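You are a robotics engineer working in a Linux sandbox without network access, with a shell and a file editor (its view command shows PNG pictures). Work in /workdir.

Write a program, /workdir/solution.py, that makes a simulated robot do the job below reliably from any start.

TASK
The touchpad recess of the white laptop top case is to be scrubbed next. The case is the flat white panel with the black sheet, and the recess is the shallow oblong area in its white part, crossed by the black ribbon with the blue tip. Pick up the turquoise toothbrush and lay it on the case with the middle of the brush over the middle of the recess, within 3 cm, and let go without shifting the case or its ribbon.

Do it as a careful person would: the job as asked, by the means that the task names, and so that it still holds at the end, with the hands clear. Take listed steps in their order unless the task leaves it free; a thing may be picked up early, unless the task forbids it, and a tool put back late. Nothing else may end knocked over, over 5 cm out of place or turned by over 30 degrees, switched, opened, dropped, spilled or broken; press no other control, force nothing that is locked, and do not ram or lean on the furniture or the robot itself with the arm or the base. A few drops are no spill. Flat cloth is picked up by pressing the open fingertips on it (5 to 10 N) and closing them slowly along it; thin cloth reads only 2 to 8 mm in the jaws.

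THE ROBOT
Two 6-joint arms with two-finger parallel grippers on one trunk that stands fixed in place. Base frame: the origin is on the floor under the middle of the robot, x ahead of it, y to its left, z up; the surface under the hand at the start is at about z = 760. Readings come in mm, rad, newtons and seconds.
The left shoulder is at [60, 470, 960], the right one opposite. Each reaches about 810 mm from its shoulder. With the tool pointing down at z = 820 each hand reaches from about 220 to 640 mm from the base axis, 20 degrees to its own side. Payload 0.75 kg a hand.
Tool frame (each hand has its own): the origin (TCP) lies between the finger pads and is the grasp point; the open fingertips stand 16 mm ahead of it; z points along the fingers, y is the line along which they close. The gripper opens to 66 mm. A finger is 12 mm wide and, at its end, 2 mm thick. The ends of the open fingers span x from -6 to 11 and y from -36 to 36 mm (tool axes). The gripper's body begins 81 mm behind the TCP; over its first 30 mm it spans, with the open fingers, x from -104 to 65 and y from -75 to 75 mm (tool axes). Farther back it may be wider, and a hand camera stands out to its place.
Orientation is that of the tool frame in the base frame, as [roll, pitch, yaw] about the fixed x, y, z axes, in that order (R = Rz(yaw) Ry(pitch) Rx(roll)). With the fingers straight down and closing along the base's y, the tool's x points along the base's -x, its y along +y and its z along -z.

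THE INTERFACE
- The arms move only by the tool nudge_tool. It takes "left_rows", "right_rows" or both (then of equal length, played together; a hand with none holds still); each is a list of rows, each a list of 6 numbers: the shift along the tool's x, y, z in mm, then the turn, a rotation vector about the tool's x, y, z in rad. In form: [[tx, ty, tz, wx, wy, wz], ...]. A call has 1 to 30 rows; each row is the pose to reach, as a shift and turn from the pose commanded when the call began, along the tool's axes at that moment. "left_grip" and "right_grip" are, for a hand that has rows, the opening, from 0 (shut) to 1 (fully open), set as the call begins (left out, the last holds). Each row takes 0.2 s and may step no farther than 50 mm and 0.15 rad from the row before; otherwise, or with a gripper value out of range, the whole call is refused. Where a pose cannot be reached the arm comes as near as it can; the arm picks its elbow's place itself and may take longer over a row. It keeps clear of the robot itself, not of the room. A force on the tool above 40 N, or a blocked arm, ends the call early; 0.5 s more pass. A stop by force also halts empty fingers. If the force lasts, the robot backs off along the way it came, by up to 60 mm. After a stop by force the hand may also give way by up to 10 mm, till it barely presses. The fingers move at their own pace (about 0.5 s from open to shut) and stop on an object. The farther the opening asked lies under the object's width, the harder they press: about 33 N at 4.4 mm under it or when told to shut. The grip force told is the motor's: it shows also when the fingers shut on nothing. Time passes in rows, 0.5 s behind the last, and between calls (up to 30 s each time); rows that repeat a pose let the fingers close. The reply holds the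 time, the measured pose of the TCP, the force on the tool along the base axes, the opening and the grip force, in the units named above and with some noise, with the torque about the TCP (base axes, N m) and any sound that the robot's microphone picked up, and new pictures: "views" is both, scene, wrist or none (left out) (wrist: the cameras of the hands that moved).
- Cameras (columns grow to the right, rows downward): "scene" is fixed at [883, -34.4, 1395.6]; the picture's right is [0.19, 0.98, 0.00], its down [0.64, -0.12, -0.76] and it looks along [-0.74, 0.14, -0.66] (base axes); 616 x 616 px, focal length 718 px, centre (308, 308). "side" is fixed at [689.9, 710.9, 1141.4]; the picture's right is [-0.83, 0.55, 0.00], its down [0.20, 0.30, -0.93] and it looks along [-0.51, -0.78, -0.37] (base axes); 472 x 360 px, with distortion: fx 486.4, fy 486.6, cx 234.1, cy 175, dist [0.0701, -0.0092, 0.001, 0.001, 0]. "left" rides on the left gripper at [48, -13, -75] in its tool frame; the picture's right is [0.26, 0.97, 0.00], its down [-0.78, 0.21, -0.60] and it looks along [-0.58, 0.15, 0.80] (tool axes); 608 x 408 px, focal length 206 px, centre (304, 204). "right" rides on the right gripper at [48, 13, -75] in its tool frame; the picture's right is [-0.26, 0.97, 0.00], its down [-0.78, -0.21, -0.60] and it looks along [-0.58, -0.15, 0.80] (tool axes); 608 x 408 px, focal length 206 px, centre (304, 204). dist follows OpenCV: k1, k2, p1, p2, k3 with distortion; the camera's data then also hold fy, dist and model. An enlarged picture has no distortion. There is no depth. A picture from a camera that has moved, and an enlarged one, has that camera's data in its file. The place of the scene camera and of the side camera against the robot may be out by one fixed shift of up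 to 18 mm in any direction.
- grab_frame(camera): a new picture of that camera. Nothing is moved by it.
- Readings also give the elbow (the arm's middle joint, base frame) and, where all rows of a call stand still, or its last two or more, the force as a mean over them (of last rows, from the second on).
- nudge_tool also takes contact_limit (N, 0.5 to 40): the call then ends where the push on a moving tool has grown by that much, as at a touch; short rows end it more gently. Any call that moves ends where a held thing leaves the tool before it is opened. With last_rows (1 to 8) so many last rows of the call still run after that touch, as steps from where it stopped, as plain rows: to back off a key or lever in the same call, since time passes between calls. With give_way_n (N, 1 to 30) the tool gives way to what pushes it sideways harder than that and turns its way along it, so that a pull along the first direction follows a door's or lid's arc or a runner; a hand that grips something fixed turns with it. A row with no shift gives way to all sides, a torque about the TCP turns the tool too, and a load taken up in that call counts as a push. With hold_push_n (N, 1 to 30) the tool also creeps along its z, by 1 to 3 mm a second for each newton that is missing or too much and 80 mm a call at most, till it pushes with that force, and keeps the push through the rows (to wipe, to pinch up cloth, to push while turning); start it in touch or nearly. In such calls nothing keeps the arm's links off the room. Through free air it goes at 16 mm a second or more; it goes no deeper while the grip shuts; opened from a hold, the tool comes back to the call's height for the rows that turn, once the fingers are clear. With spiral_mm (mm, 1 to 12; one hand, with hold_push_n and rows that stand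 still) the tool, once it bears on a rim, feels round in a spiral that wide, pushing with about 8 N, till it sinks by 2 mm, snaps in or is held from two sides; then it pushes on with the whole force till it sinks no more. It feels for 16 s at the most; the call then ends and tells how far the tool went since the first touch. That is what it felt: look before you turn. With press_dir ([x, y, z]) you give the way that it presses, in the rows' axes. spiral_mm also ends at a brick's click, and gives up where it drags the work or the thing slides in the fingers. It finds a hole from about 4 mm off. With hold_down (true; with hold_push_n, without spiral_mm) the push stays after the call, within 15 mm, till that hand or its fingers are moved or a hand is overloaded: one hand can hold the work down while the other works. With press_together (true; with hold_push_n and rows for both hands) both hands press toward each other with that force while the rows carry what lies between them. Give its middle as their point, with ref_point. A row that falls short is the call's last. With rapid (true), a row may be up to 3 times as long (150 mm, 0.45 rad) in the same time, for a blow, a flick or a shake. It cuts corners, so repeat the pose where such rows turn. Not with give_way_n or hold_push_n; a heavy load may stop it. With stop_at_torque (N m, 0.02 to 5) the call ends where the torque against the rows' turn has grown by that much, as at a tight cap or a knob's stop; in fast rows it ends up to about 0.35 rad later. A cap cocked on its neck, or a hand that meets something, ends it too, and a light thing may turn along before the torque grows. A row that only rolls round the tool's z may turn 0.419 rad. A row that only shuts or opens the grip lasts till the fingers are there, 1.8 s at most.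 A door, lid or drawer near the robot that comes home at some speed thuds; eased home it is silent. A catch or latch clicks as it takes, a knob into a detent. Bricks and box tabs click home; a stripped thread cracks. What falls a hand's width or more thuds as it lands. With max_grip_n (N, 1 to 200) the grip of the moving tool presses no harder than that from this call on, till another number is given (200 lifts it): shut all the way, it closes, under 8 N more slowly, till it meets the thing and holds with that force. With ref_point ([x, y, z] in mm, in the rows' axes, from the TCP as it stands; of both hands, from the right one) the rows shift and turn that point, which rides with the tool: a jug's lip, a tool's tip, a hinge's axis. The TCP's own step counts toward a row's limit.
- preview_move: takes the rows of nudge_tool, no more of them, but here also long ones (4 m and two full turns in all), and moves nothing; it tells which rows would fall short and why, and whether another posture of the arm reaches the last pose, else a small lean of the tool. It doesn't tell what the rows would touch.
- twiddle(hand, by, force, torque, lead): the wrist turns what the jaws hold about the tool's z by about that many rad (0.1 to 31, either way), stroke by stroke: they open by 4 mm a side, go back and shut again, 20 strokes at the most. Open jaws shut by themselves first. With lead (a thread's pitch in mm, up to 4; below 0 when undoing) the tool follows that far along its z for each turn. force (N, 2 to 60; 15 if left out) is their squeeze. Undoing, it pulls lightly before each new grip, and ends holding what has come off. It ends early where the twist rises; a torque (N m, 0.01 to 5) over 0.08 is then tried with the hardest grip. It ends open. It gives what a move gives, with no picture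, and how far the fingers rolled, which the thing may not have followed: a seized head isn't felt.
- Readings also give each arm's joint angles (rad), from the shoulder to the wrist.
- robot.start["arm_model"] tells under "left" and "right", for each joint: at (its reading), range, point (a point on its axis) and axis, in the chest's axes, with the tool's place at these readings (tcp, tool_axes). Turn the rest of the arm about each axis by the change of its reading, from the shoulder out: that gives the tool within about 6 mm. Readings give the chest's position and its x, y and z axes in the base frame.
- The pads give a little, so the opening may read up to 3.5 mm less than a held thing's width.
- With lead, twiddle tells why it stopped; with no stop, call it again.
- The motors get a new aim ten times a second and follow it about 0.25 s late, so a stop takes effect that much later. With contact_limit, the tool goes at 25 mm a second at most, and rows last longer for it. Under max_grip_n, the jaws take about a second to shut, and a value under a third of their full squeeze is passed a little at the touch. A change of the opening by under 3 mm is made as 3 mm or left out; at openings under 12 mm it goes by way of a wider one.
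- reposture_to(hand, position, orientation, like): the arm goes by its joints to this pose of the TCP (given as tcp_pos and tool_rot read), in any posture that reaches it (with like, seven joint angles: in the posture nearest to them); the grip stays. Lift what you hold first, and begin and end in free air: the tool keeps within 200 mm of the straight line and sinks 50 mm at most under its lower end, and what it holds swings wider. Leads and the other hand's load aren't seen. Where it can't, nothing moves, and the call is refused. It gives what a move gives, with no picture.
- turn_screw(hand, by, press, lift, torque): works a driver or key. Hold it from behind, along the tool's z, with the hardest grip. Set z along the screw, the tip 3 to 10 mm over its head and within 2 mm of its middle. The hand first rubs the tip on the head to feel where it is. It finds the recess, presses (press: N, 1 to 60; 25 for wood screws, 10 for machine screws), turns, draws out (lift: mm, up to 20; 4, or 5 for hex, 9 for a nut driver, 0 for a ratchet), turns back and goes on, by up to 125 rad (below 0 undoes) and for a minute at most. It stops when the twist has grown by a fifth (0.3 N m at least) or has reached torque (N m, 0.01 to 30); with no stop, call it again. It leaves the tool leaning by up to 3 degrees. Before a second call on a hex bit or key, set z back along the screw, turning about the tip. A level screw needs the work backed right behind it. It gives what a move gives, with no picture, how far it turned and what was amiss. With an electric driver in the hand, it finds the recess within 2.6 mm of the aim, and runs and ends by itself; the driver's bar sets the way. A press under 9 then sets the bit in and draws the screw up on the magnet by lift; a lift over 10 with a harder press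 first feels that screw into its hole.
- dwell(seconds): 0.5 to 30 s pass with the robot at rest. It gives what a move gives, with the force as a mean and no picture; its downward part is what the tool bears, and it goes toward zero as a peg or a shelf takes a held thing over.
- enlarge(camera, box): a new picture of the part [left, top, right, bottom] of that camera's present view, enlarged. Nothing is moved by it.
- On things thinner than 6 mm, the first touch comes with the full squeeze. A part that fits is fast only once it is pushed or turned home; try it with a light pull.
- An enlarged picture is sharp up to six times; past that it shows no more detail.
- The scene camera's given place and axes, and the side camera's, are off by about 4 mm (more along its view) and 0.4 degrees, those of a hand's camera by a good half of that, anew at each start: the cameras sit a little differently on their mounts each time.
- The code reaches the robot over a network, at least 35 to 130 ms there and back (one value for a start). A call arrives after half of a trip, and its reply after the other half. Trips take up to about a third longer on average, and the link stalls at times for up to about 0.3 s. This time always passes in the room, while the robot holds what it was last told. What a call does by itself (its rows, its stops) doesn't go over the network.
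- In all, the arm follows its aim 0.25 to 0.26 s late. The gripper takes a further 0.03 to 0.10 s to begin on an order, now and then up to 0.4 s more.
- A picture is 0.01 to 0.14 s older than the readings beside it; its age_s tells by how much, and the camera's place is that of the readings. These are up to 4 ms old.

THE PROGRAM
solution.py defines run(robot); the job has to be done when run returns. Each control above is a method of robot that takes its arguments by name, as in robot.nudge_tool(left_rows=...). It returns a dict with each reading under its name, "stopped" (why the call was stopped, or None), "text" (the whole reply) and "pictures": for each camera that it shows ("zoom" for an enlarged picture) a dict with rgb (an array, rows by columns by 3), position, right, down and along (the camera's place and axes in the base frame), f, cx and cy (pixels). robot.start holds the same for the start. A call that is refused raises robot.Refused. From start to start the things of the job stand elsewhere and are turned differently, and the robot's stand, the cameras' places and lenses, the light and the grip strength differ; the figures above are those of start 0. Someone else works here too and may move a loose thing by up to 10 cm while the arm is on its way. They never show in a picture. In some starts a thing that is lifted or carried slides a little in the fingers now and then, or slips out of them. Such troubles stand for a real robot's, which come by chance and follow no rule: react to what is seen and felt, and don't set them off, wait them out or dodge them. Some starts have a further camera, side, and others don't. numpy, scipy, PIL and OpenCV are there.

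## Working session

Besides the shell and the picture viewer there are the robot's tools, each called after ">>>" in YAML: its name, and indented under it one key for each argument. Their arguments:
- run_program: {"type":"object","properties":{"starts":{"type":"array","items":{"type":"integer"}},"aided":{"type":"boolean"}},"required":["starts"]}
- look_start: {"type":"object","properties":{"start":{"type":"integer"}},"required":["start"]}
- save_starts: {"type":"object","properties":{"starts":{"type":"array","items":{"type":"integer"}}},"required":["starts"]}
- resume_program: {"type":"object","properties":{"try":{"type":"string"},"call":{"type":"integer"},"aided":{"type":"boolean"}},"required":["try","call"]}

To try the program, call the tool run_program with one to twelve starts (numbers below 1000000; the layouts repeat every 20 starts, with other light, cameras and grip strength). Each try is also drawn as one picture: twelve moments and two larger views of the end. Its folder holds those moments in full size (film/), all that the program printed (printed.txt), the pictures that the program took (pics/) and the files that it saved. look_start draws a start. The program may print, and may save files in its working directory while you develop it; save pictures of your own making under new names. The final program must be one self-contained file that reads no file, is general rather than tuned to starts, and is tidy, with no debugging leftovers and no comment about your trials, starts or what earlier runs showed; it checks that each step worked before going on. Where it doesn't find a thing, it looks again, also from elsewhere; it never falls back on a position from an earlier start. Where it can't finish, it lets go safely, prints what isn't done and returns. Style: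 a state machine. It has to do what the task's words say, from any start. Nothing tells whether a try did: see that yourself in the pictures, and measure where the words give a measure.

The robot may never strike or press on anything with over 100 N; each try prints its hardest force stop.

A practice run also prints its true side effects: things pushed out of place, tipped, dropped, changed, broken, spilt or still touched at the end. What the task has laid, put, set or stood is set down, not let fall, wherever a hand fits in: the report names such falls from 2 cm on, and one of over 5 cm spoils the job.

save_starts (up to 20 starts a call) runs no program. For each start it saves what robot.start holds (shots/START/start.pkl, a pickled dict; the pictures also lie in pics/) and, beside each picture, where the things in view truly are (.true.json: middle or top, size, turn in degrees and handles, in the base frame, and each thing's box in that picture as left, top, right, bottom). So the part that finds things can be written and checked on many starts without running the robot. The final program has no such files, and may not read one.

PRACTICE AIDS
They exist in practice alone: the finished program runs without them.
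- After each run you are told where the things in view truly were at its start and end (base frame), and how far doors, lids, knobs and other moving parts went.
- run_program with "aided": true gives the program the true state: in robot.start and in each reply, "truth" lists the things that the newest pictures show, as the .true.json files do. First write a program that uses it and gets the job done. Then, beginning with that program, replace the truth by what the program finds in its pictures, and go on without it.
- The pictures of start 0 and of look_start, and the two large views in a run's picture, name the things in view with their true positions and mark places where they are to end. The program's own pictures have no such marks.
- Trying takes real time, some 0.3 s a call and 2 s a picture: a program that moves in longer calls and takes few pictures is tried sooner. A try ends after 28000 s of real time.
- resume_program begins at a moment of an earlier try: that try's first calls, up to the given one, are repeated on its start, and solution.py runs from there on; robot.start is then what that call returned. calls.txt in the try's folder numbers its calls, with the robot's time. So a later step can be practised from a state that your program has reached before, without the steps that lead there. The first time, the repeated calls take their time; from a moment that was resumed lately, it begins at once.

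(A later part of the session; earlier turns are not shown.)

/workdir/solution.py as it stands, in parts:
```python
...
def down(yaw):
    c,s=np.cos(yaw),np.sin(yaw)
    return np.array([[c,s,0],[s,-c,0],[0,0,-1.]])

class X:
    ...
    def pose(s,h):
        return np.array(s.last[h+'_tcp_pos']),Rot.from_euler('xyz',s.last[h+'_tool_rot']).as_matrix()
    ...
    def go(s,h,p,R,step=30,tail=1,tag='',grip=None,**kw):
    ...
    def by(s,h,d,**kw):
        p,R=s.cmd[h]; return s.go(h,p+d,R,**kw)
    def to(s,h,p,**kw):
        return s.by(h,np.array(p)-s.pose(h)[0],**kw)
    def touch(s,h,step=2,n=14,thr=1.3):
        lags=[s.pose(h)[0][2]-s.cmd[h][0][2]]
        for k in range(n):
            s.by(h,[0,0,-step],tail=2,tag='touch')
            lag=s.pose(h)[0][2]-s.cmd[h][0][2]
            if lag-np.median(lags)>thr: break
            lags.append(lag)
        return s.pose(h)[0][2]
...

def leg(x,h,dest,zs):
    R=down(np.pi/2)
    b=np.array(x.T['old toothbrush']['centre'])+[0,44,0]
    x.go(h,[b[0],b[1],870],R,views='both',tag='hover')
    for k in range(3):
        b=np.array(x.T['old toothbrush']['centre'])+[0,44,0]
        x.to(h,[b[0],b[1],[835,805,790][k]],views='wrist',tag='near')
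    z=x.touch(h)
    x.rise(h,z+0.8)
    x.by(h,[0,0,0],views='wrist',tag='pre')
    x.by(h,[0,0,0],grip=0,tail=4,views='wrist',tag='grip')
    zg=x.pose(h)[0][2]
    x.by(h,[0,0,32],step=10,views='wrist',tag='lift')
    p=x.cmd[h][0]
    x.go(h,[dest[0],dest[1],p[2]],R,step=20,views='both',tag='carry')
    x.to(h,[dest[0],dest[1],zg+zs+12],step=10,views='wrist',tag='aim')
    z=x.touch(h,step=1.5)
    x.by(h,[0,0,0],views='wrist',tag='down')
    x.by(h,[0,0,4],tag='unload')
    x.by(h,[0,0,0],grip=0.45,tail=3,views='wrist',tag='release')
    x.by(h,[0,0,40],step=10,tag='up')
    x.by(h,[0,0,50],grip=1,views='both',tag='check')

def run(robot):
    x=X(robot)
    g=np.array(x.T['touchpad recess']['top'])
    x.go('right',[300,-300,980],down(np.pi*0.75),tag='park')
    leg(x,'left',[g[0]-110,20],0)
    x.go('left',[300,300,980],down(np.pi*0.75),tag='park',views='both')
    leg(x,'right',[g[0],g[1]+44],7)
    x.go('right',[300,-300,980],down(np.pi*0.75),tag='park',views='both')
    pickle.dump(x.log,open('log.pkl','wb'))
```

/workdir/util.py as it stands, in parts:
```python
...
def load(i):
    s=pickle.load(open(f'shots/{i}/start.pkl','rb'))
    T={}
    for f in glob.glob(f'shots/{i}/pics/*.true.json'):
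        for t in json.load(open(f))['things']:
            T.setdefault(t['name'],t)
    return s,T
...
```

```bash
cd /workdir; head -52 runs/003_start8/printed.txt | cut -c1-150; cat > show.py <<'E'
import sys,pickle
import numpy as np
from PIL import Image, ImageDraw
log=pickle.load(open(sys.argv[1]+'/log.pkl','rb'))
sel=sys.argv[2].split(',')
ims=[]
for tag,r in log:
    for c,p in r['pictures'].items():
        if c in('left','right') and (tag in sel or f'{tag}:{c}' in sel):
            im=Image.fromarray(p['rgb']); ImageDraw.Draw(im).text((4,4),tag+' '+c,fill='yellow'); ims.append(np.array(im))
while len(ims)%3: ims.append(ims[0]*0)
Image.fromarray(np.vstack([np.hstack(ims[i:i+3]) for i in range(0,len(ims),3)])).save('pics/a.png')
E
python3 show.py runs/003_start8 grip:left,lift:left,carry:left,hover:right,pre:right,carry:right,aim:right,release:right,check:right
```

```text
park r t 2.4 at [ 302.2 -296.8  976.1] err [ 2.2  3.2 -3.9] F [11.3, 9.0, 2.1] o 66.0 0.1  
hover l t 5.9 at [344.5 249.6 875.4] err [ 1.5 -2.4  5.4] F [1.0, -1.9, 6.6] o 66.0 0.0  ([343.0, 208.0, 768.0], -90.0, 0)
near l t 7.1 at [344.  251.3 836.4] err [ 2.5 -3.1  6.8] F [0.6, -2.1, 6.1] o 66.0 0.2  ([343.0, 208.0, 768.0], -90.0, 0)
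near l t 8.3 at [343.9 252.  803.8] err [ 3.4 -3.1  5.6] F [1.7, -1.7, 4.9] o 66.0 0.0  ([374.0, 301.0, 768.0], -88.0, 0)
near l t 9.8 at [375.4 343.3 788.8] err [ 4.8 -4.8  4.4] F [2.4, -1.4, 6.1] o 66.0 0.0  ([374.0, 301.0, 768.0], -88.0, 0)
touch l t 11.0 at [375.  343.8 787.6] err [ 4.4 -4.3  5.2] F [2.3, -1.3, 6.3] o 66.0 0.1  
touch l t 12.2 at [374.9 344.  785.4] err [ 4.3 -4.1  5. ] F [1.4, -0.9, 6.3] o 66.0 0.1  
touch l t 13.3 at [374.9 344.3 784. ] err [ 4.3 -3.8  5.6] F [1.9, -1.4, 6.1] o 66.0 0.0  
touch l t 14.5 at [374.9 344.5 781.8] err [ 4.3 -3.6  5.4] F [2.7, -1.9, 5.9] o 66.0 0.1  
touch l t 15.7 at [373.7 345.  779.5] err [ 3.1 -3.1  5.1] F [2.3, -1.4, 6.5] o 66.0 0.0  
touch l t 16.8 at [373.5 345.  778.2] err [ 2.9 -3.1  5.8] F [2.7, -1.1, 5.7] o 66.0 0.0  
touch l t 17.9 at [373.4 345.1 777.5] err [ 2.8 -3.   7.1] F [-1.6, 0.8, 12.7] o 66.0 0.1  
rise l t 18.9 at [373.1 345.1 777.4] err [ 2.5 -3.   1. ] F [1.0, -1.0, -1.1] o 65.6 0.2  
rise l t 19.9 at [371.  346.  777.3] err [ 0.4 -2.1 -1.1] F [2.5, 0.2, -3.0] o 66.0 0.1  
rise l t 20.8 at [369.7 346.4 777.3] err [-0.9 -1.7 -3.1] F [2.2, -0.9, -5.2] o 66.0 0.1  
rise l t 21.8 at [368.4 346.9 777.4] err [-2.2 -1.2 -5. ] F [4.7, -2.3, -8.9] o 66.0 0.1  
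rise l t 22.7 at [367.8 347.  778.5] err [-2.8 -1.1 -5.9] F [6.5, -3.1, -9.7] o 66.0 0.0  
pre l t 23.7 at [367.8 347.  778.6] err [-2.8 -1.1 -5.8] F [5.1, -3.9, -9.6] o 66.0 0.1  ([374.0, 301.0, 768.0], -88.0, 0)
grip l t 25.6 at [367.8 346.9 778.9] err [-2.8 -1.2 -5.5] F [6.0, -3.1, -4.1] o 14.8 33.6  ([372.0, 301.0, 768.0], -85.0, 0)
lift l t 27.2 at [364.6 347.8 808.8] err [-6.  -0.3 -7.6] F [0.0, -0.3, -10.5] o 15.2 32.9  ([368.0, 302.0, 790.0], -86.0, 9)
carry l t 31.4 at [340.   21.5 818.5] err [2.  1.5 2.1] F [-10.6, 16.8, 0.7] o 15.2 33.3  ([340.0, -28.0, 802.0], -86.0, 8)
aim l t 32.7 at [339.8  17.5 794.5] err [ 3.8 -1.   5.7] F [0.8, -1.0, 5.6] o 15.2 31.9  ([340.0, -33.0, 779.0], -86.0, 8)
touch l t 33.9 at [339.8  17.1 793. ] err [ 3.8 -1.4  5.7] F [0.9, 2.0, 5.1] o 15.2 32.9  
touch l t 35.1 at [339.8  17.1 792.3] err [ 3.8 -1.4  6.5] F [-0.1, 1.3, 5.7] o 15.2 32.8  
touch l t 36.2 at [339.9  17.3 790.3] err [ 3.9 -1.2  6. ] F [0.1, 0.2, 5.5] o 15.2 33.1  
touch l t 37.4 at [339.8  17.1 788.3] err [ 3.8 -1.4  5.5] F [0.1, 0.1, 5.3] o 15.2 33.3  
touch l t 38.5 at [339.9  17.2 787.2] err [ 3.9 -1.3  5.9] F [-0.5, 0.4, 5.6] o 15.2 32.5  
touch l t 39.8 at [339.6  16.9 786. ] err [ 3.6 -1.6  6.2] F [-0.1, 1.5, 5.0] o 15.2 32.6  
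touch l t 41.0 at [339.6  17.1 784.7] err [ 3.6 -1.4  6.4] F [0.1, 0.6, 4.3] o 15.2 32.8  
touch l t 42.1 at [339.8  17.1 783.7] err [ 3.8 -1.4  6.9] F [0.1, 1.5, 5.4] o 15.2 33.2  
touch l t 43.3 at [339.9  16.9 781.7] err [ 3.9 -1.6  6.4] F [0.0, 0.4, 5.3] o 15.2 33.6  
touch l t 44.4 at [339.6  17.2 780.2] err [ 3.6 -1.3  6.4] F [0.7, 1.0, 5.3] o 15.2 33.2  
touch l t 45.6 at [339.5  16.9 778.4] err [ 3.5 -1.6  6.1] F [0.0, 0.3, 5.3] o 15.2 33.6  
touch l t 46.8 at [339.8  17.  777.3] err [ 3.8 -1.5  6.5] F [1.7, -3.1, 5.3] o 15.2 32.8  
touch l t 48.0 at [339.8  17.1 776.7] err [ 3.8 -1.4  7.4] F [-2.9, 6.2, 8.3] o 15.2 33.3  
touch l t 49.1 at [339.8  17.  776.7] err [ 3.8 -1.5  8.9] F [-1.4, 2.9, 9.9] o 15.2 32.8  
down l t 50.1 at [339.9  16.9 776.7] err [ 3.9 -1.6  8.9] F [-1.5, 2.9, 9.8] o 15.2 33.7  ([339.0, -33.0, 768.0], -87.0, 1)
unload l t 51.1 at [339.8  16.8 776.7] err [ 3.8 -1.7  4.9] F [-2.8, 6.2, 5.3] o 15.2 33.3  
release l t 52.4 at [339.8  17.1 776.4] err [ 3.8 -1.4  4.6] F [-2.7, 5.1, 4.0] o 30.0 0.0  ([339.0, -34.0, 768.0], -87.0, 0)
up l t 54.0 at [334.4  25.  790.5] err [ -1.6   6.5 -21.3] F [-0.1, 0.5, -8.3] o 30.0 0.1  
check l t 55.1 at [335.3  22.  841.8] err [ -0.7   3.5 -20. ] F [2.3, -3.9, -6.5] o 66.0 0.1  ([339.0, -34.0, 768.0], -87.0, 0)
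park l t 58.1 at [300.6 298.3 977.3] err [ 0.6 -1.7 -2.7] F [11.0, -9.4, -1.1] o 66.0 0.0  ([339.0, -34.0, 768.0], -87.0, 0)
hover r t 61.3 at [341.    9.5 875.5] err [ 2.  -0.5  5.5] F [-12.5, -22.8, -2.2] o 66.0 0.1  ([339.0, -34.0, 768.0], -87.0, 0)
near r t 62.5 at [339.7  12.2 838.4] err [2.7 1.7 8.9] F [3.1, 2.3, 5.1] o 66.0 0.0  ([339.0, -34.0, 768.0], -87.0, 0)
near r t 63.6 at [338.9  10.8 804.8] err [2.6 2.5 8.7] F [2.9, 3.7, 5.6] o 66.0 0.0  ([339.0, -34.0, 768.0], -87.0, 0)
near r t 64.6 at [338.8  10.6 790.2] err [2.4 3.1 8.9] F [1.8, 1.9, 3.9] o 66.0 0.0  ([339.0, -34.0, 768.0], -87.0, 0)
touch r t 65.8 at [338.7  10.4 788.1] err [2.3 2.9 8.8] F [2.3, 3.9, 4.9] o 66.0 0.0  
touch r t 66.9 at [338.3   9.9 786.2] err [1.9 2.4 8.9] F [1.6, 3.0, 5.4] o 66.0 0.1  
touch r t 68.1 at [337.7   8.5 780.8] err [1.3 1.  5.5] F [-9.0, -15.6, 5.1] o 66.0 0.0  
touch r t 69.3 at [337.8   8.9 779.4] err [1.4 1.4 6.1] F [-6.3, -10.2, 3.9] o 66.0 0.1  
touch r t 70.4 at [337.7   8.9 778.1] err [1.3 1.4 6.8] F [-4.9, -8.7, 4.8] o 66.0 0.0  
touch r t 71.6 at [337.8   8.9 777.6] err [1.4 1.4 8.3] F [-5.0, -8.4, 7.8] o 66.0 0.2  
```

View /workdir/pics/a.png

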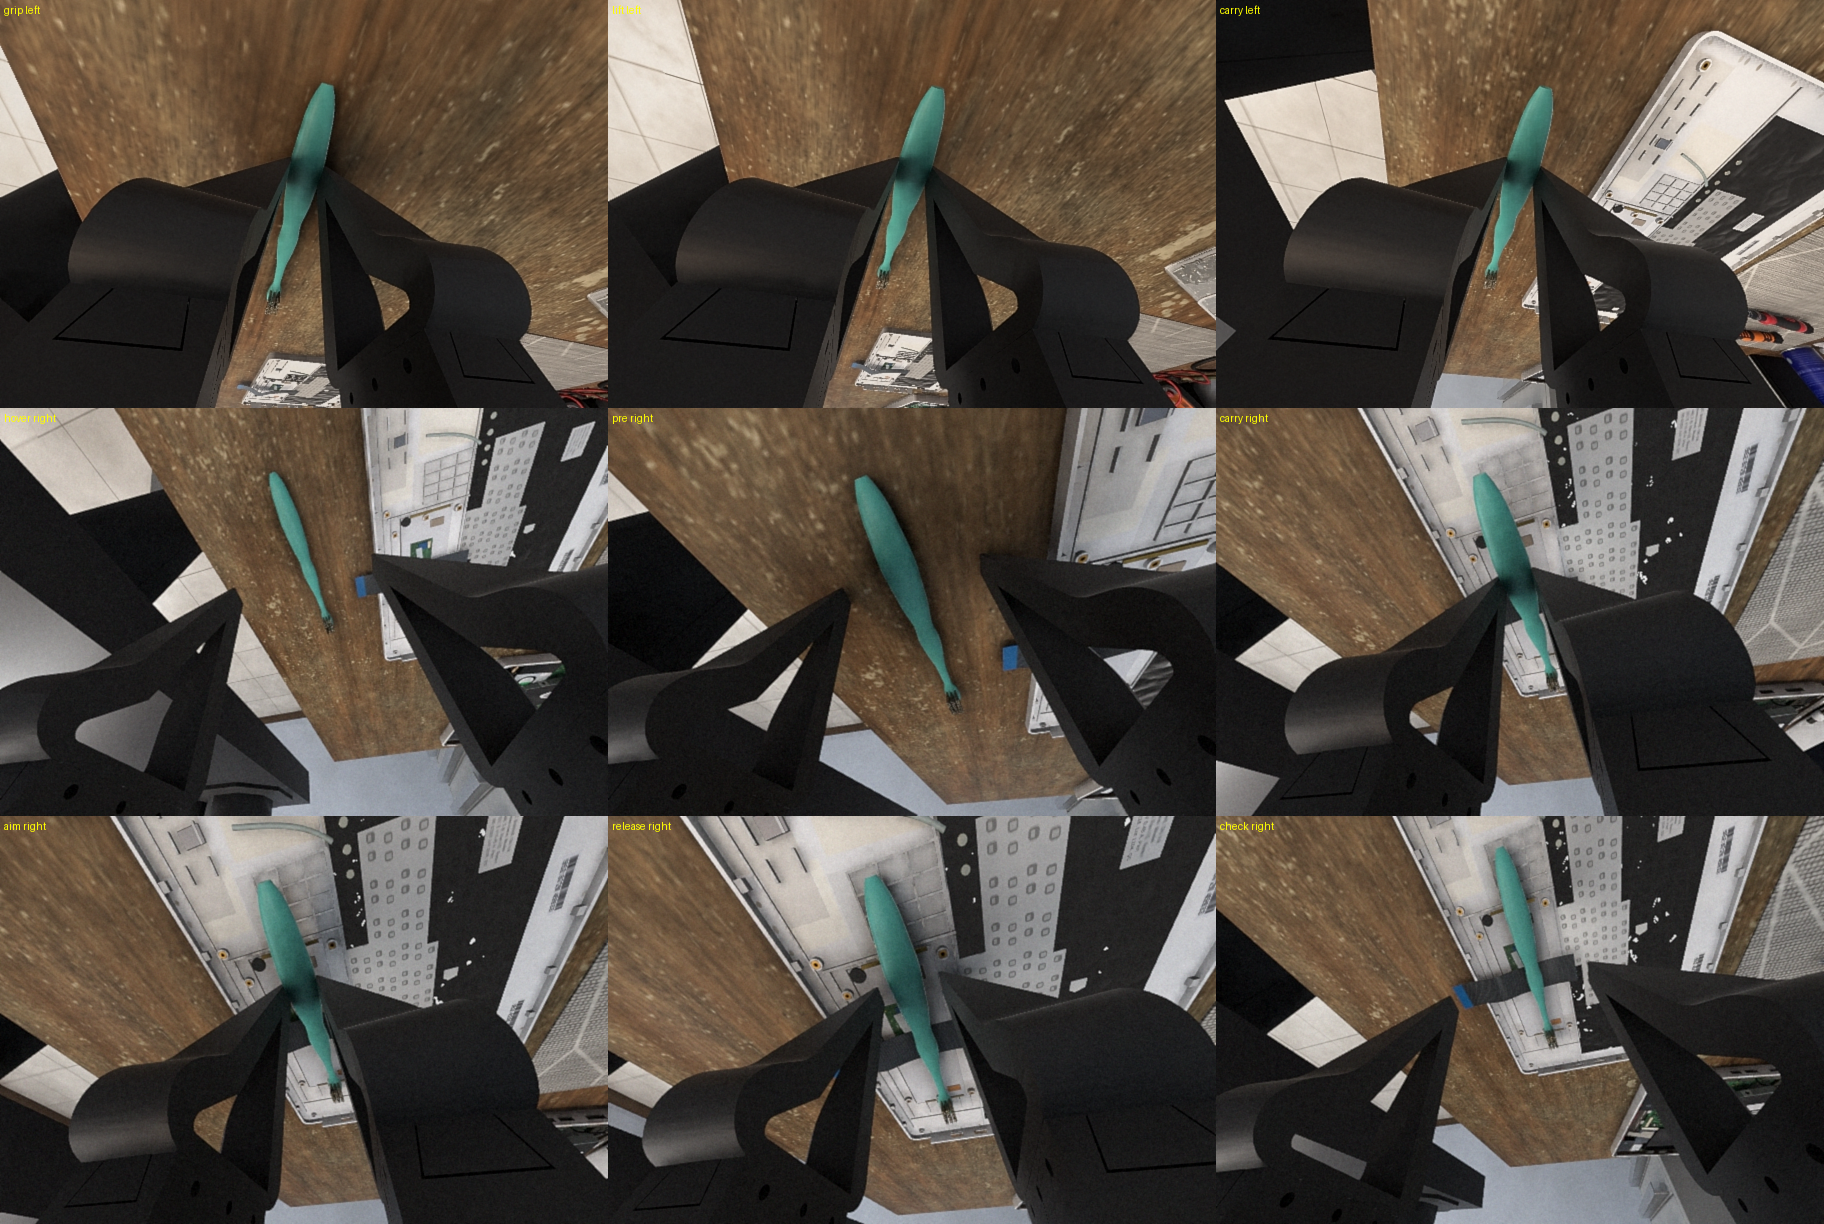

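```bash
cd /workdir; cp solution.py proto.py; python3 - <<'E'
s=open('proto.py').read()
s=s[:s.index('def leg(')]+'''
def run(robot):
    x=X(robot); h='left'
    x.go('right',[300,-300,980],down(np.pi*0.75),tag='park')
    for s_,dz in ((44,0),(36,0),(30,0),(24,0),(30,1.5),(0,0),(-6,0)):
        def tgt():
            t=x.T['old toothbrush']; a=np.radians(t['yaw'])+np.pi
            return np.array(t['centre'])+s_*np.array([np.cos(a),np.sin(a),0]),down(a)
        b,R=tgt()
        x.go(h,[b[0],b[1],850],R,views='wrist',tag='hover')
        for k in range(3):
            b,R=tgt()
            x.to(h,[b[0],b[1],[820,795,783][k]],views='wrist' if k==1 else 'none',tag='near')
        if dz==0: z=x.touch(h)
        else:
            while x.pose(h)[0][2]>z+dz+0.5: x.by(h,[0,0,-1],tag='touch')
        x.by(h,[0,0,0],grip=0,tail=4,views='wrist',tag=f'GRIP{s_}')
        x.by(h,[0,0,50],step=10,views='wrist',tag=f'LIFT{s_}')
        x.by(h,[0,-40,0],step=20,tag='c')
        x.by(h,[0,40,0],step=20,tail=10,views='wrist',tag=f'WAIT{s_}')
        x.to(h,[b[0],b[1],800],tag='aim')
        x.to(h,[b[0],b[1],783],tag='aim')
        x.touch(h,step=1.5)
        x.by(h,[0,0,0],grip=1,tail=3,views='wrist',tag='RELEASE')
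    x.by(h,[0,0,80])
    pickle.dump(x.log,open('log.pkl','wb'))
'''
open('solution.py','w').write(s)
E
```

```text
(no output)
```

>>> run_program:
  starts: [1]
  aided: true

```text
start 1: the program ran to its end; ended at 240 s after 172 calls; force stops 5, the hardest at 47 N; side effects: none; picture: runs/004_start1/film.png
truly, at the start (base frame, mm): old toothbrush middle [333.0, 114.0, 768.0], turned -90.0 degrees; touchpad recess top [448.0, -171.0, 767.0], turned -90.0 degrees; keyboard ribbon middle [431.0, -166.0, 769.0], its own corners [[380.0, -154.0, 766.0], [380.0, -178.0, 766.0], [483.0, -178.0, 768.0], [483.0, -154.0, 768.0]], 100% lying open; laptop top case middle [496.0, -149.0, 767.0], turned -90.0 degrees; touchpad bracket middle [648.0, 52.0, 762.0], turned -94.0 degrees; screw tray middle [713.0, 260.0, 776.0], turned -109.0 degrees; yellow warning plate middle [750.0, 242.0, 765.0], turned -132.0 degrees; hard drive middle [654.0, -432.0, 778.0], turned -78.0 degrees; opened laptop middle [617.0, -493.0, 769.0], turned -100.0 degrees
truly, at the end (base frame, mm): old toothbrush middle [370.0, 89.0, 768.0], turned -84.0 degrees; touchpad recess top [448.0, -171.0, 767.0], turned -90.0 degrees; keyboard ribbon middle [431.0, -166.0, 769.0], its own corners [[380.0, -154.0, 766.0], [380.0, -178.0, 766.0], [483.0, -178.0, 768.0], [483.0, -154.0, 768.0]], 100% lying open; laptop top case middle [496.0, -149.0, 767.0], turned -90.0 degrees; touchpad bracket middle [648.0, 52.0, 762.0], turned -94.0 degrees; laptop fan middle [599.0, -398.0, 772.0], turned to -0.0 degrees (shut 0.0, open 360.0); opened laptop middle [617.0, -493.0, 769.0], turned -100.0 degrees; hard drive middle [654.0, -432.0, 778.0], turned -78.0 degrees
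truly, parts that move: laptop fan turns from 0 (shut) to 360 (open) degrees: -0 at the start, -0 to -0 on the way, -0 at the end
 86.2 777.2] err [ 2.  -3.4  7.8] F [3.5, -4.4, 5.5] o 56.1 0.1  
touch l t 208.5 at [364.9  86.2 776.2] err [ 2.1 -3.4  8.8] F [0.9, -1.7, 7.0] o 56.1 0.0  
touch l t 209.8 at [365.   86.3 776.2] err [ 2.2 -3.3 10.8] F [-4.7, 4.6, 9.4] o 55.8 0.1  
GRIP-6 l t 211.9 at [368.5  86.9 775.5] err [ 5.7 -2.7 10.1] F [-4.5, 8.4, 5.8] o 11.2 32.9  ([370.0, 93.0, 768.0], -86.0, 0)
LIFT-6 l t 213.7 at [359.4  95.7 798.9] err [ -3.4   6.1 -16.5] F [-0.6, 1.2, -8.5] o 11.2 33.1  ([360.0, 102.0, 791.0], -85.0, 3)
c l t 215.0 at [362.9  50.9 819.4] err [0.1 1.3 4. ] F [-12.4, 17.6, 0.9] o 11.2 33.0  
WAIT-6 l t 218.1 at [358.9  91.1 802.5] err [ -3.9   1.5 -12.9] F [10.9, -14.8, -5.4] o 11.2 33.3  ([360.0, 98.0, 795.0], -84.0, 3)
aim l t 219.2 at [365.1  85.1 810.3] err [-3.2  0.6 -2.6] F [-10.0, 10.4, -1.4] o 11.2 33.2  
aim l t 220.2 at [368.4  81.7 793.2] err [ 0.8 -3.7  7.6] F [2.2, -4.1, 5.1] o 11.2 33.2  
touch l t 221.5 at [368.2  82.1 791.5] err [ 0.6 -3.3  7.4] F [0.1, 0.0, 5.0] o 11.2 33.0  
touch l t 222.7 at [368.7  81.8 790.4] err [ 1.1 -3.6  7.8] F [1.4, -3.0, 6.4] o 11.2 33.0  
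touch l t 224.0 at [368.6  82.1 789.2] err [ 1.  -3.3  8.1] F [1.9, -3.4, 5.1] o 11.2 33.2  
touch l t 225.2 at [367.9  82.9 786.2] err [ 0.3 -2.5  6.6] F [-3.2, 3.8, 4.1] o 11.2 33.0  
touch l t 226.6 at [368.3  82.9 784.9] err [ 0.7 -2.5  6.8] F [-1.0, 0.5, 4.4] o 11.2 33.0  
touch l t 227.8 at [368.2  83.1 783.3] err [ 0.6 -2.3  6.7] F [-2.1, 2.3, 4.4] o 11.2 33.0  
touch l t 229.1 at [368.3  83.  782.2] err [ 0.7 -2.4  7.1] F [-2.3, 2.3, 3.9] o 11.2 33.2  
touch l t 230.4 at [368.4  83.  781. ] err [ 0.8 -2.4  7.4] F [-1.0, 1.6, 5.3] o 11.2 33.2  
touch l t 231.7 at [368.3  83.4 779.4] err [ 0.7 -2.   7.3] F [-1.2, 0.7, 4.2] o 11.2 33.3  
touch l t 232.9 at [368.6  83.  778. ] err [ 1.  -2.4  7.4] F [-2.5, 1.2, 4.9] o 11.2 33.3  
touch l t 234.2 at [368.7  83.2 776.7] err [ 1.1 -2.2  7.6] F [-2.1, 1.4, 5.7] o 11.2 33.5  
touch l t 235.5 at [368.6  83.3 775.5] err [ 1.  -2.1  7.9] F [-2.1, 2.0, 7.0] o 11.2 33.2  
touch l t 236.8 at [368.7  83.2 775.4] err [ 1.1 -2.2  9.3] F [-4.2, 5.4, 9.1] o 11.2 33.1  
RELEASE l t 237.9 at [357.2  80.1 776.9] err [-10.4  -5.3  10.8] F [-6.2, 6.5, -0.2] o 54.1 0.1 stopped in row 1 (left hand): the force on the tool passed its limit at 40 N (the readings are from after the stop); the commanded pose is now the measured one ([370.0, 89.0, 768.0], -84.0, 0)
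 l t 239.4 at [353.5  84.4 841.2] err [ -3.7   4.3 -15.7] F [-1.5, 1.4, -8.0] o 54.1 0.0
```

```bash
cd /workdir; grep -E -B1 "^(GRIP|RELEASE)|stopped|^WAIT" runs/004_start1/printed.txt | grep -v '^--' | grep -v '^c l'| sed 's/(the readings.*measured one//; s/stopped in row/STOP/; s/(left hand): the force on the tool passed its limit//' | cut -c1-170; grep LIFT runs/004_start1/printed.txt | cut -c1-170;  python3 show.py runs/004_start1 GRIP44,LIFT44,RELEASE
```

```text
touch l t 14.3 at [332.5 158.  776.2] err [ 4.2 -2.1  9.2] F [0.7, 0.6, 12.1] o 65.6 0.1  
GRIP44 l t 16.4 at [335.  157.6 775.6] err [ 6.7 -2.5  8.6] F [3.0, -0.5, 8.2] o 15.0 32.2  ([335.0, 114.0, 768.0], -92.0, 1)
WAIT44 l t 22.7 at [326.7 161.3 809.1] err [-1.6  1.2 -7.9] F [10.5, -12.6, -6.6] o 15.0 32.5  ([326.0, 118.0, 800.0], -92.0, 3)
touch l t 35.0 at [336.9 154.9 775.6] err [ 2.6 -2.4  8.6] F [-2.4, 2.0, 13.7] o 15.0 32.9  
RELEASE l t 36.0 at [323.2 152.5 777.1] err [-11.1  -4.8  10.1] F [0.0, -1.4, -0.8] o 49.6 0.0 STOP 1  at 47 N  ([336.0, 111.0, 768.0], -92.0, 0)
touch l t 45.8 at [337.9 147.3 776. ] err [ 2.6 -3.2  7.9] F [0.3, -1.2, 12.1] o 49.3 0.0  
GRIP36 l t 47.7 at [340.2 148.1 775.9] err [ 4.9 -2.4  7.8] F [0.5, 1.8, 7.2] o 15.3 33.0  ([339.0, 111.0, 768.0], -93.0, 0)
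WAIT36 l t 54.2 at [333.2 151.5 808.8] err [-2.1  1.  -9.3] F [9.0, -12.6, -6.5] o 15.0 33.1  ([332.0, 114.0, 800.0], -93.0, 2)
touch l t 67.7 at [341.5 143.5 775.7] err [ 2.5 -1.7  7.6] F [-5.3, 6.1, 10.1] o 15.0 33.1  
RELEASE l t 68.7 at [331.  142.4 776.9] err [-8.  -2.8  8.8] F [-1.4, 0.0, 1.4] o 44.9 0.0 STOP 1  at 44 N  ([341.0, 106.0, 768.0], -92.0, 0)
touch l t 79.9 at [341.8 135.  775.8] err [ 4.9 -2.4  9.5] F [-0.4, 1.4, 14.1] o 44.5 0.1  
GRIP30 l t 81.8 at [344.3 135.4 775.7] err [ 7.4 -2.   9.4] F [-0.1, 4.2, 10.7] o 14.6 32.7  ([344.0, 107.0, 768.0], -92.0, 0)
WAIT30 l t 88.1 at [336.3 138.3 805.8] err [ -0.6   0.9 -10.5] F [10.4, -13.5, -5.6] o 14.6 33.1  ([337.0, 110.0, 797.0], -91.0, 3)
touch l t 91.5 at [344.6 133.2 788.3] err [ 0.7 -0.8  4. ] F [-6.8, 7.6, 4.6] o 14.6 32.6  
RELEASE l t 93.4 at [345.5 132.4 787.7] err [ 1.6 -1.6  3.4] F [-4.8, 4.5, 4.4] o 65.6 0.0  ([346.0, 105.0, 768.0], -90.0, 0)
touch l t 103.3 at [346.  128.2 776.2] err [ 4.7 -2.6  8.4] F [0.1, 1.2, 11.4] o 65.3 0.0  
GRIP24 l t 105.3 at [347.8 128.5 775.6] err [ 6.5 -2.3  7.8] F [1.3, 2.1, 7.9] o 14.3 33.0  ([349.0, 104.0, 768.0], -89.0, 0)
WAIT24 l t 111.6 at [340.3 132.5 806.1] err [ -1.    1.7 -11.7] F [9.7, -13.8, -4.8] o 13.9 33.0  ([342.0, 108.0, 798.0], -89.0, 2)
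touch l t 127.6 at [350.5 124.7 775.5] err [ 2.8 -1.6  6.7] F [-4.9, 5.4, 8.3] o 13.9 32.6  
RELEASE l t 128.6 at [342.5 123.8 776.7] err [-5.2 -2.5  7.9] F [-3.1, 3.3, 1.4] o 44.9 0.1 STOP 1  at 40 N  ([352.0, 101.0, 768.0], -88.0, 0)
touch l t 137.9 at [351.9 131.8 778.2] err [ 4.7 -2.4  6.1] F [0.5, 0.8, 5.0] o 44.9 0.1  
GRIP30 l t 139.9 at [351.8 131.6 777.8] err [ 4.6 -2.6  5.7] F [2.1, -1.0, 7.3] o 15.0 32.4  ([354.0, 101.0, 768.0], -88.0, 0)
WAIT30 l t 146.1 at [346.3 135.1 811.6] err [ -0.9   0.9 -10.5] F [10.3, -13.8, -6.7] o 15.0 32.8  ([349.0, 104.0, 801.0], -87.0, 2)
touch l t 157.3 at [354.9 127.6 778.1] err [ 3.4 -2.7  8.8] F [-1.5, 3.1, 9.8] o 15.0 32.8  
RELEASE l t 159.2 at [350.4 126.9 776.2] err [-1.1 -3.4  6.9] F [-5.7, 1.8, 12.3] o 64.6 0.0  ([358.0, 97.0, 768.0], -87.0, 0)
touch l t 170.4 at [358.   97.4 775.9] err [ 4.8 -2.1 10.1] F [0.4, -0.9, 11.9] o 65.6 0.0  
GRIP0 l t 172.5 at [361.   98.3 775.7] err [ 7.8 -1.2  9.9] F [2.2, 0.6, 11.2] o 11.9 33.0  ([363.0, 97.0, 768.0], -87.0, 2)
WAIT0 l t 178.7 at [351.9 100.5 803.3] err [ -1.3   1.  -12.5] F [10.8, -14.5, -6.0] o 11.9 33.6  ([353.0, 100.0, 795.0], -86.0, 4)
touch l t 197.3 at [362.2  93.1 775.8] err [ 3.3 -2.4  8.1] F [-0.6, 0.7, 10.3] o 11.9 32.5  
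RELEASE l t 198.5 at [350.6  89.9 776.9] err [-8.3 -5.6  9.2] F [-1.7, 0.8, 1.0] o 56.1 0.0 STOP 1  at 40 N  ([364.0, 92.0, 768.0], -86.0, 0)
touch l t 209.8 at [365.   86.3 776.2] err [ 2.2 -3.3 10.8] F [-4.7, 4.6, 9.4] o 55.8 0.1  
GRIP-6 l t 211.9 at [368.5  86.9 775.5] err [ 5.7 -2.7 10.1] F [-4.5, 8.4, 5.8] o 11.2 32.9  ([370.0, 93.0, 768.0], -86.0, 0)
WAIT-6 l t 218.1 at [358.9  91.1 802.5] err [ -3.9   1.5 -12.9] F [10.9, -14.8, -5.4] o 11.2 33.3  ([360.0, 98.0, 795.0], -84.0, 3)
touch l t 236.8 at [368.7  83.2 775.4] err [ 1.1 -2.2  9.3] F [-4.2, 5.4, 9.1] o 11.2 33.1  
RELEASE l t 237.9 at [357.2  80.1 776.9] err [-10.4  -5.3  10.8] F [-6.2, 6.5, -0.2] o 54.1 0.1 STOP 1  at 40 N  ([370.0, 89.0, 768.0], -84.0, 0)
LIFT44 l t 18.3 at [325.  165.4 806.4] err [ -3.3   5.3 -10.6] F [-1.8, 1.0, -9.8] o 15.0 33.3  ([324.0, 122.0, 797.0], -92.0, 3)
LIFT36 l t 49.6 at [333.2 156.3 805.2] err [ -2.1   5.8 -12.9] F [0.4, 1.1, -9.7] o 15.0 32.7  ([332.0, 119.0, 797.0], -92.0, 2)
LIFT30 l t 83.7 at [334.7 143.7 801.8] err [ -2.2   6.3 -14.5] F [-0.6, 2.0, -9.3] o 14.6 32.9  ([335.0, 115.0, 793.0], -91.0, 3)
LIFT24 l t 107.2 at [338.8 136.4 803.1] err [ -2.5   5.6 -14.7] F [-0.8, 0.7, -9.8] o 14.3 32.4  ([340.0, 112.0, 795.0], -89.0, 3)
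LIFT30 l t 141.8 at [344.7 139.4 808.2] err [ -2.5   5.2 -13.9] F [-0.7, 1.8, -9.1] o 15.0 33.3  ([347.0, 109.0, 797.0], -87.0, 2)
LIFT0 l t 174.4 at [350.9 105.9 799.9] err [ -2.3   6.4 -15.9] F [1.1, -0.2, -8.5] o 11.9 32.5  ([353.0, 105.0, 792.0], -86.0, 4)
LIFT-6 l t 213.7 at [359.4  95.7 798.9] err [ -3.4   6.1 -16.5] F [-0.6, 1.2, -8.5] o 11.2 33.1  ([360.0, 102.0, 791.0], -85.0, 3)
```

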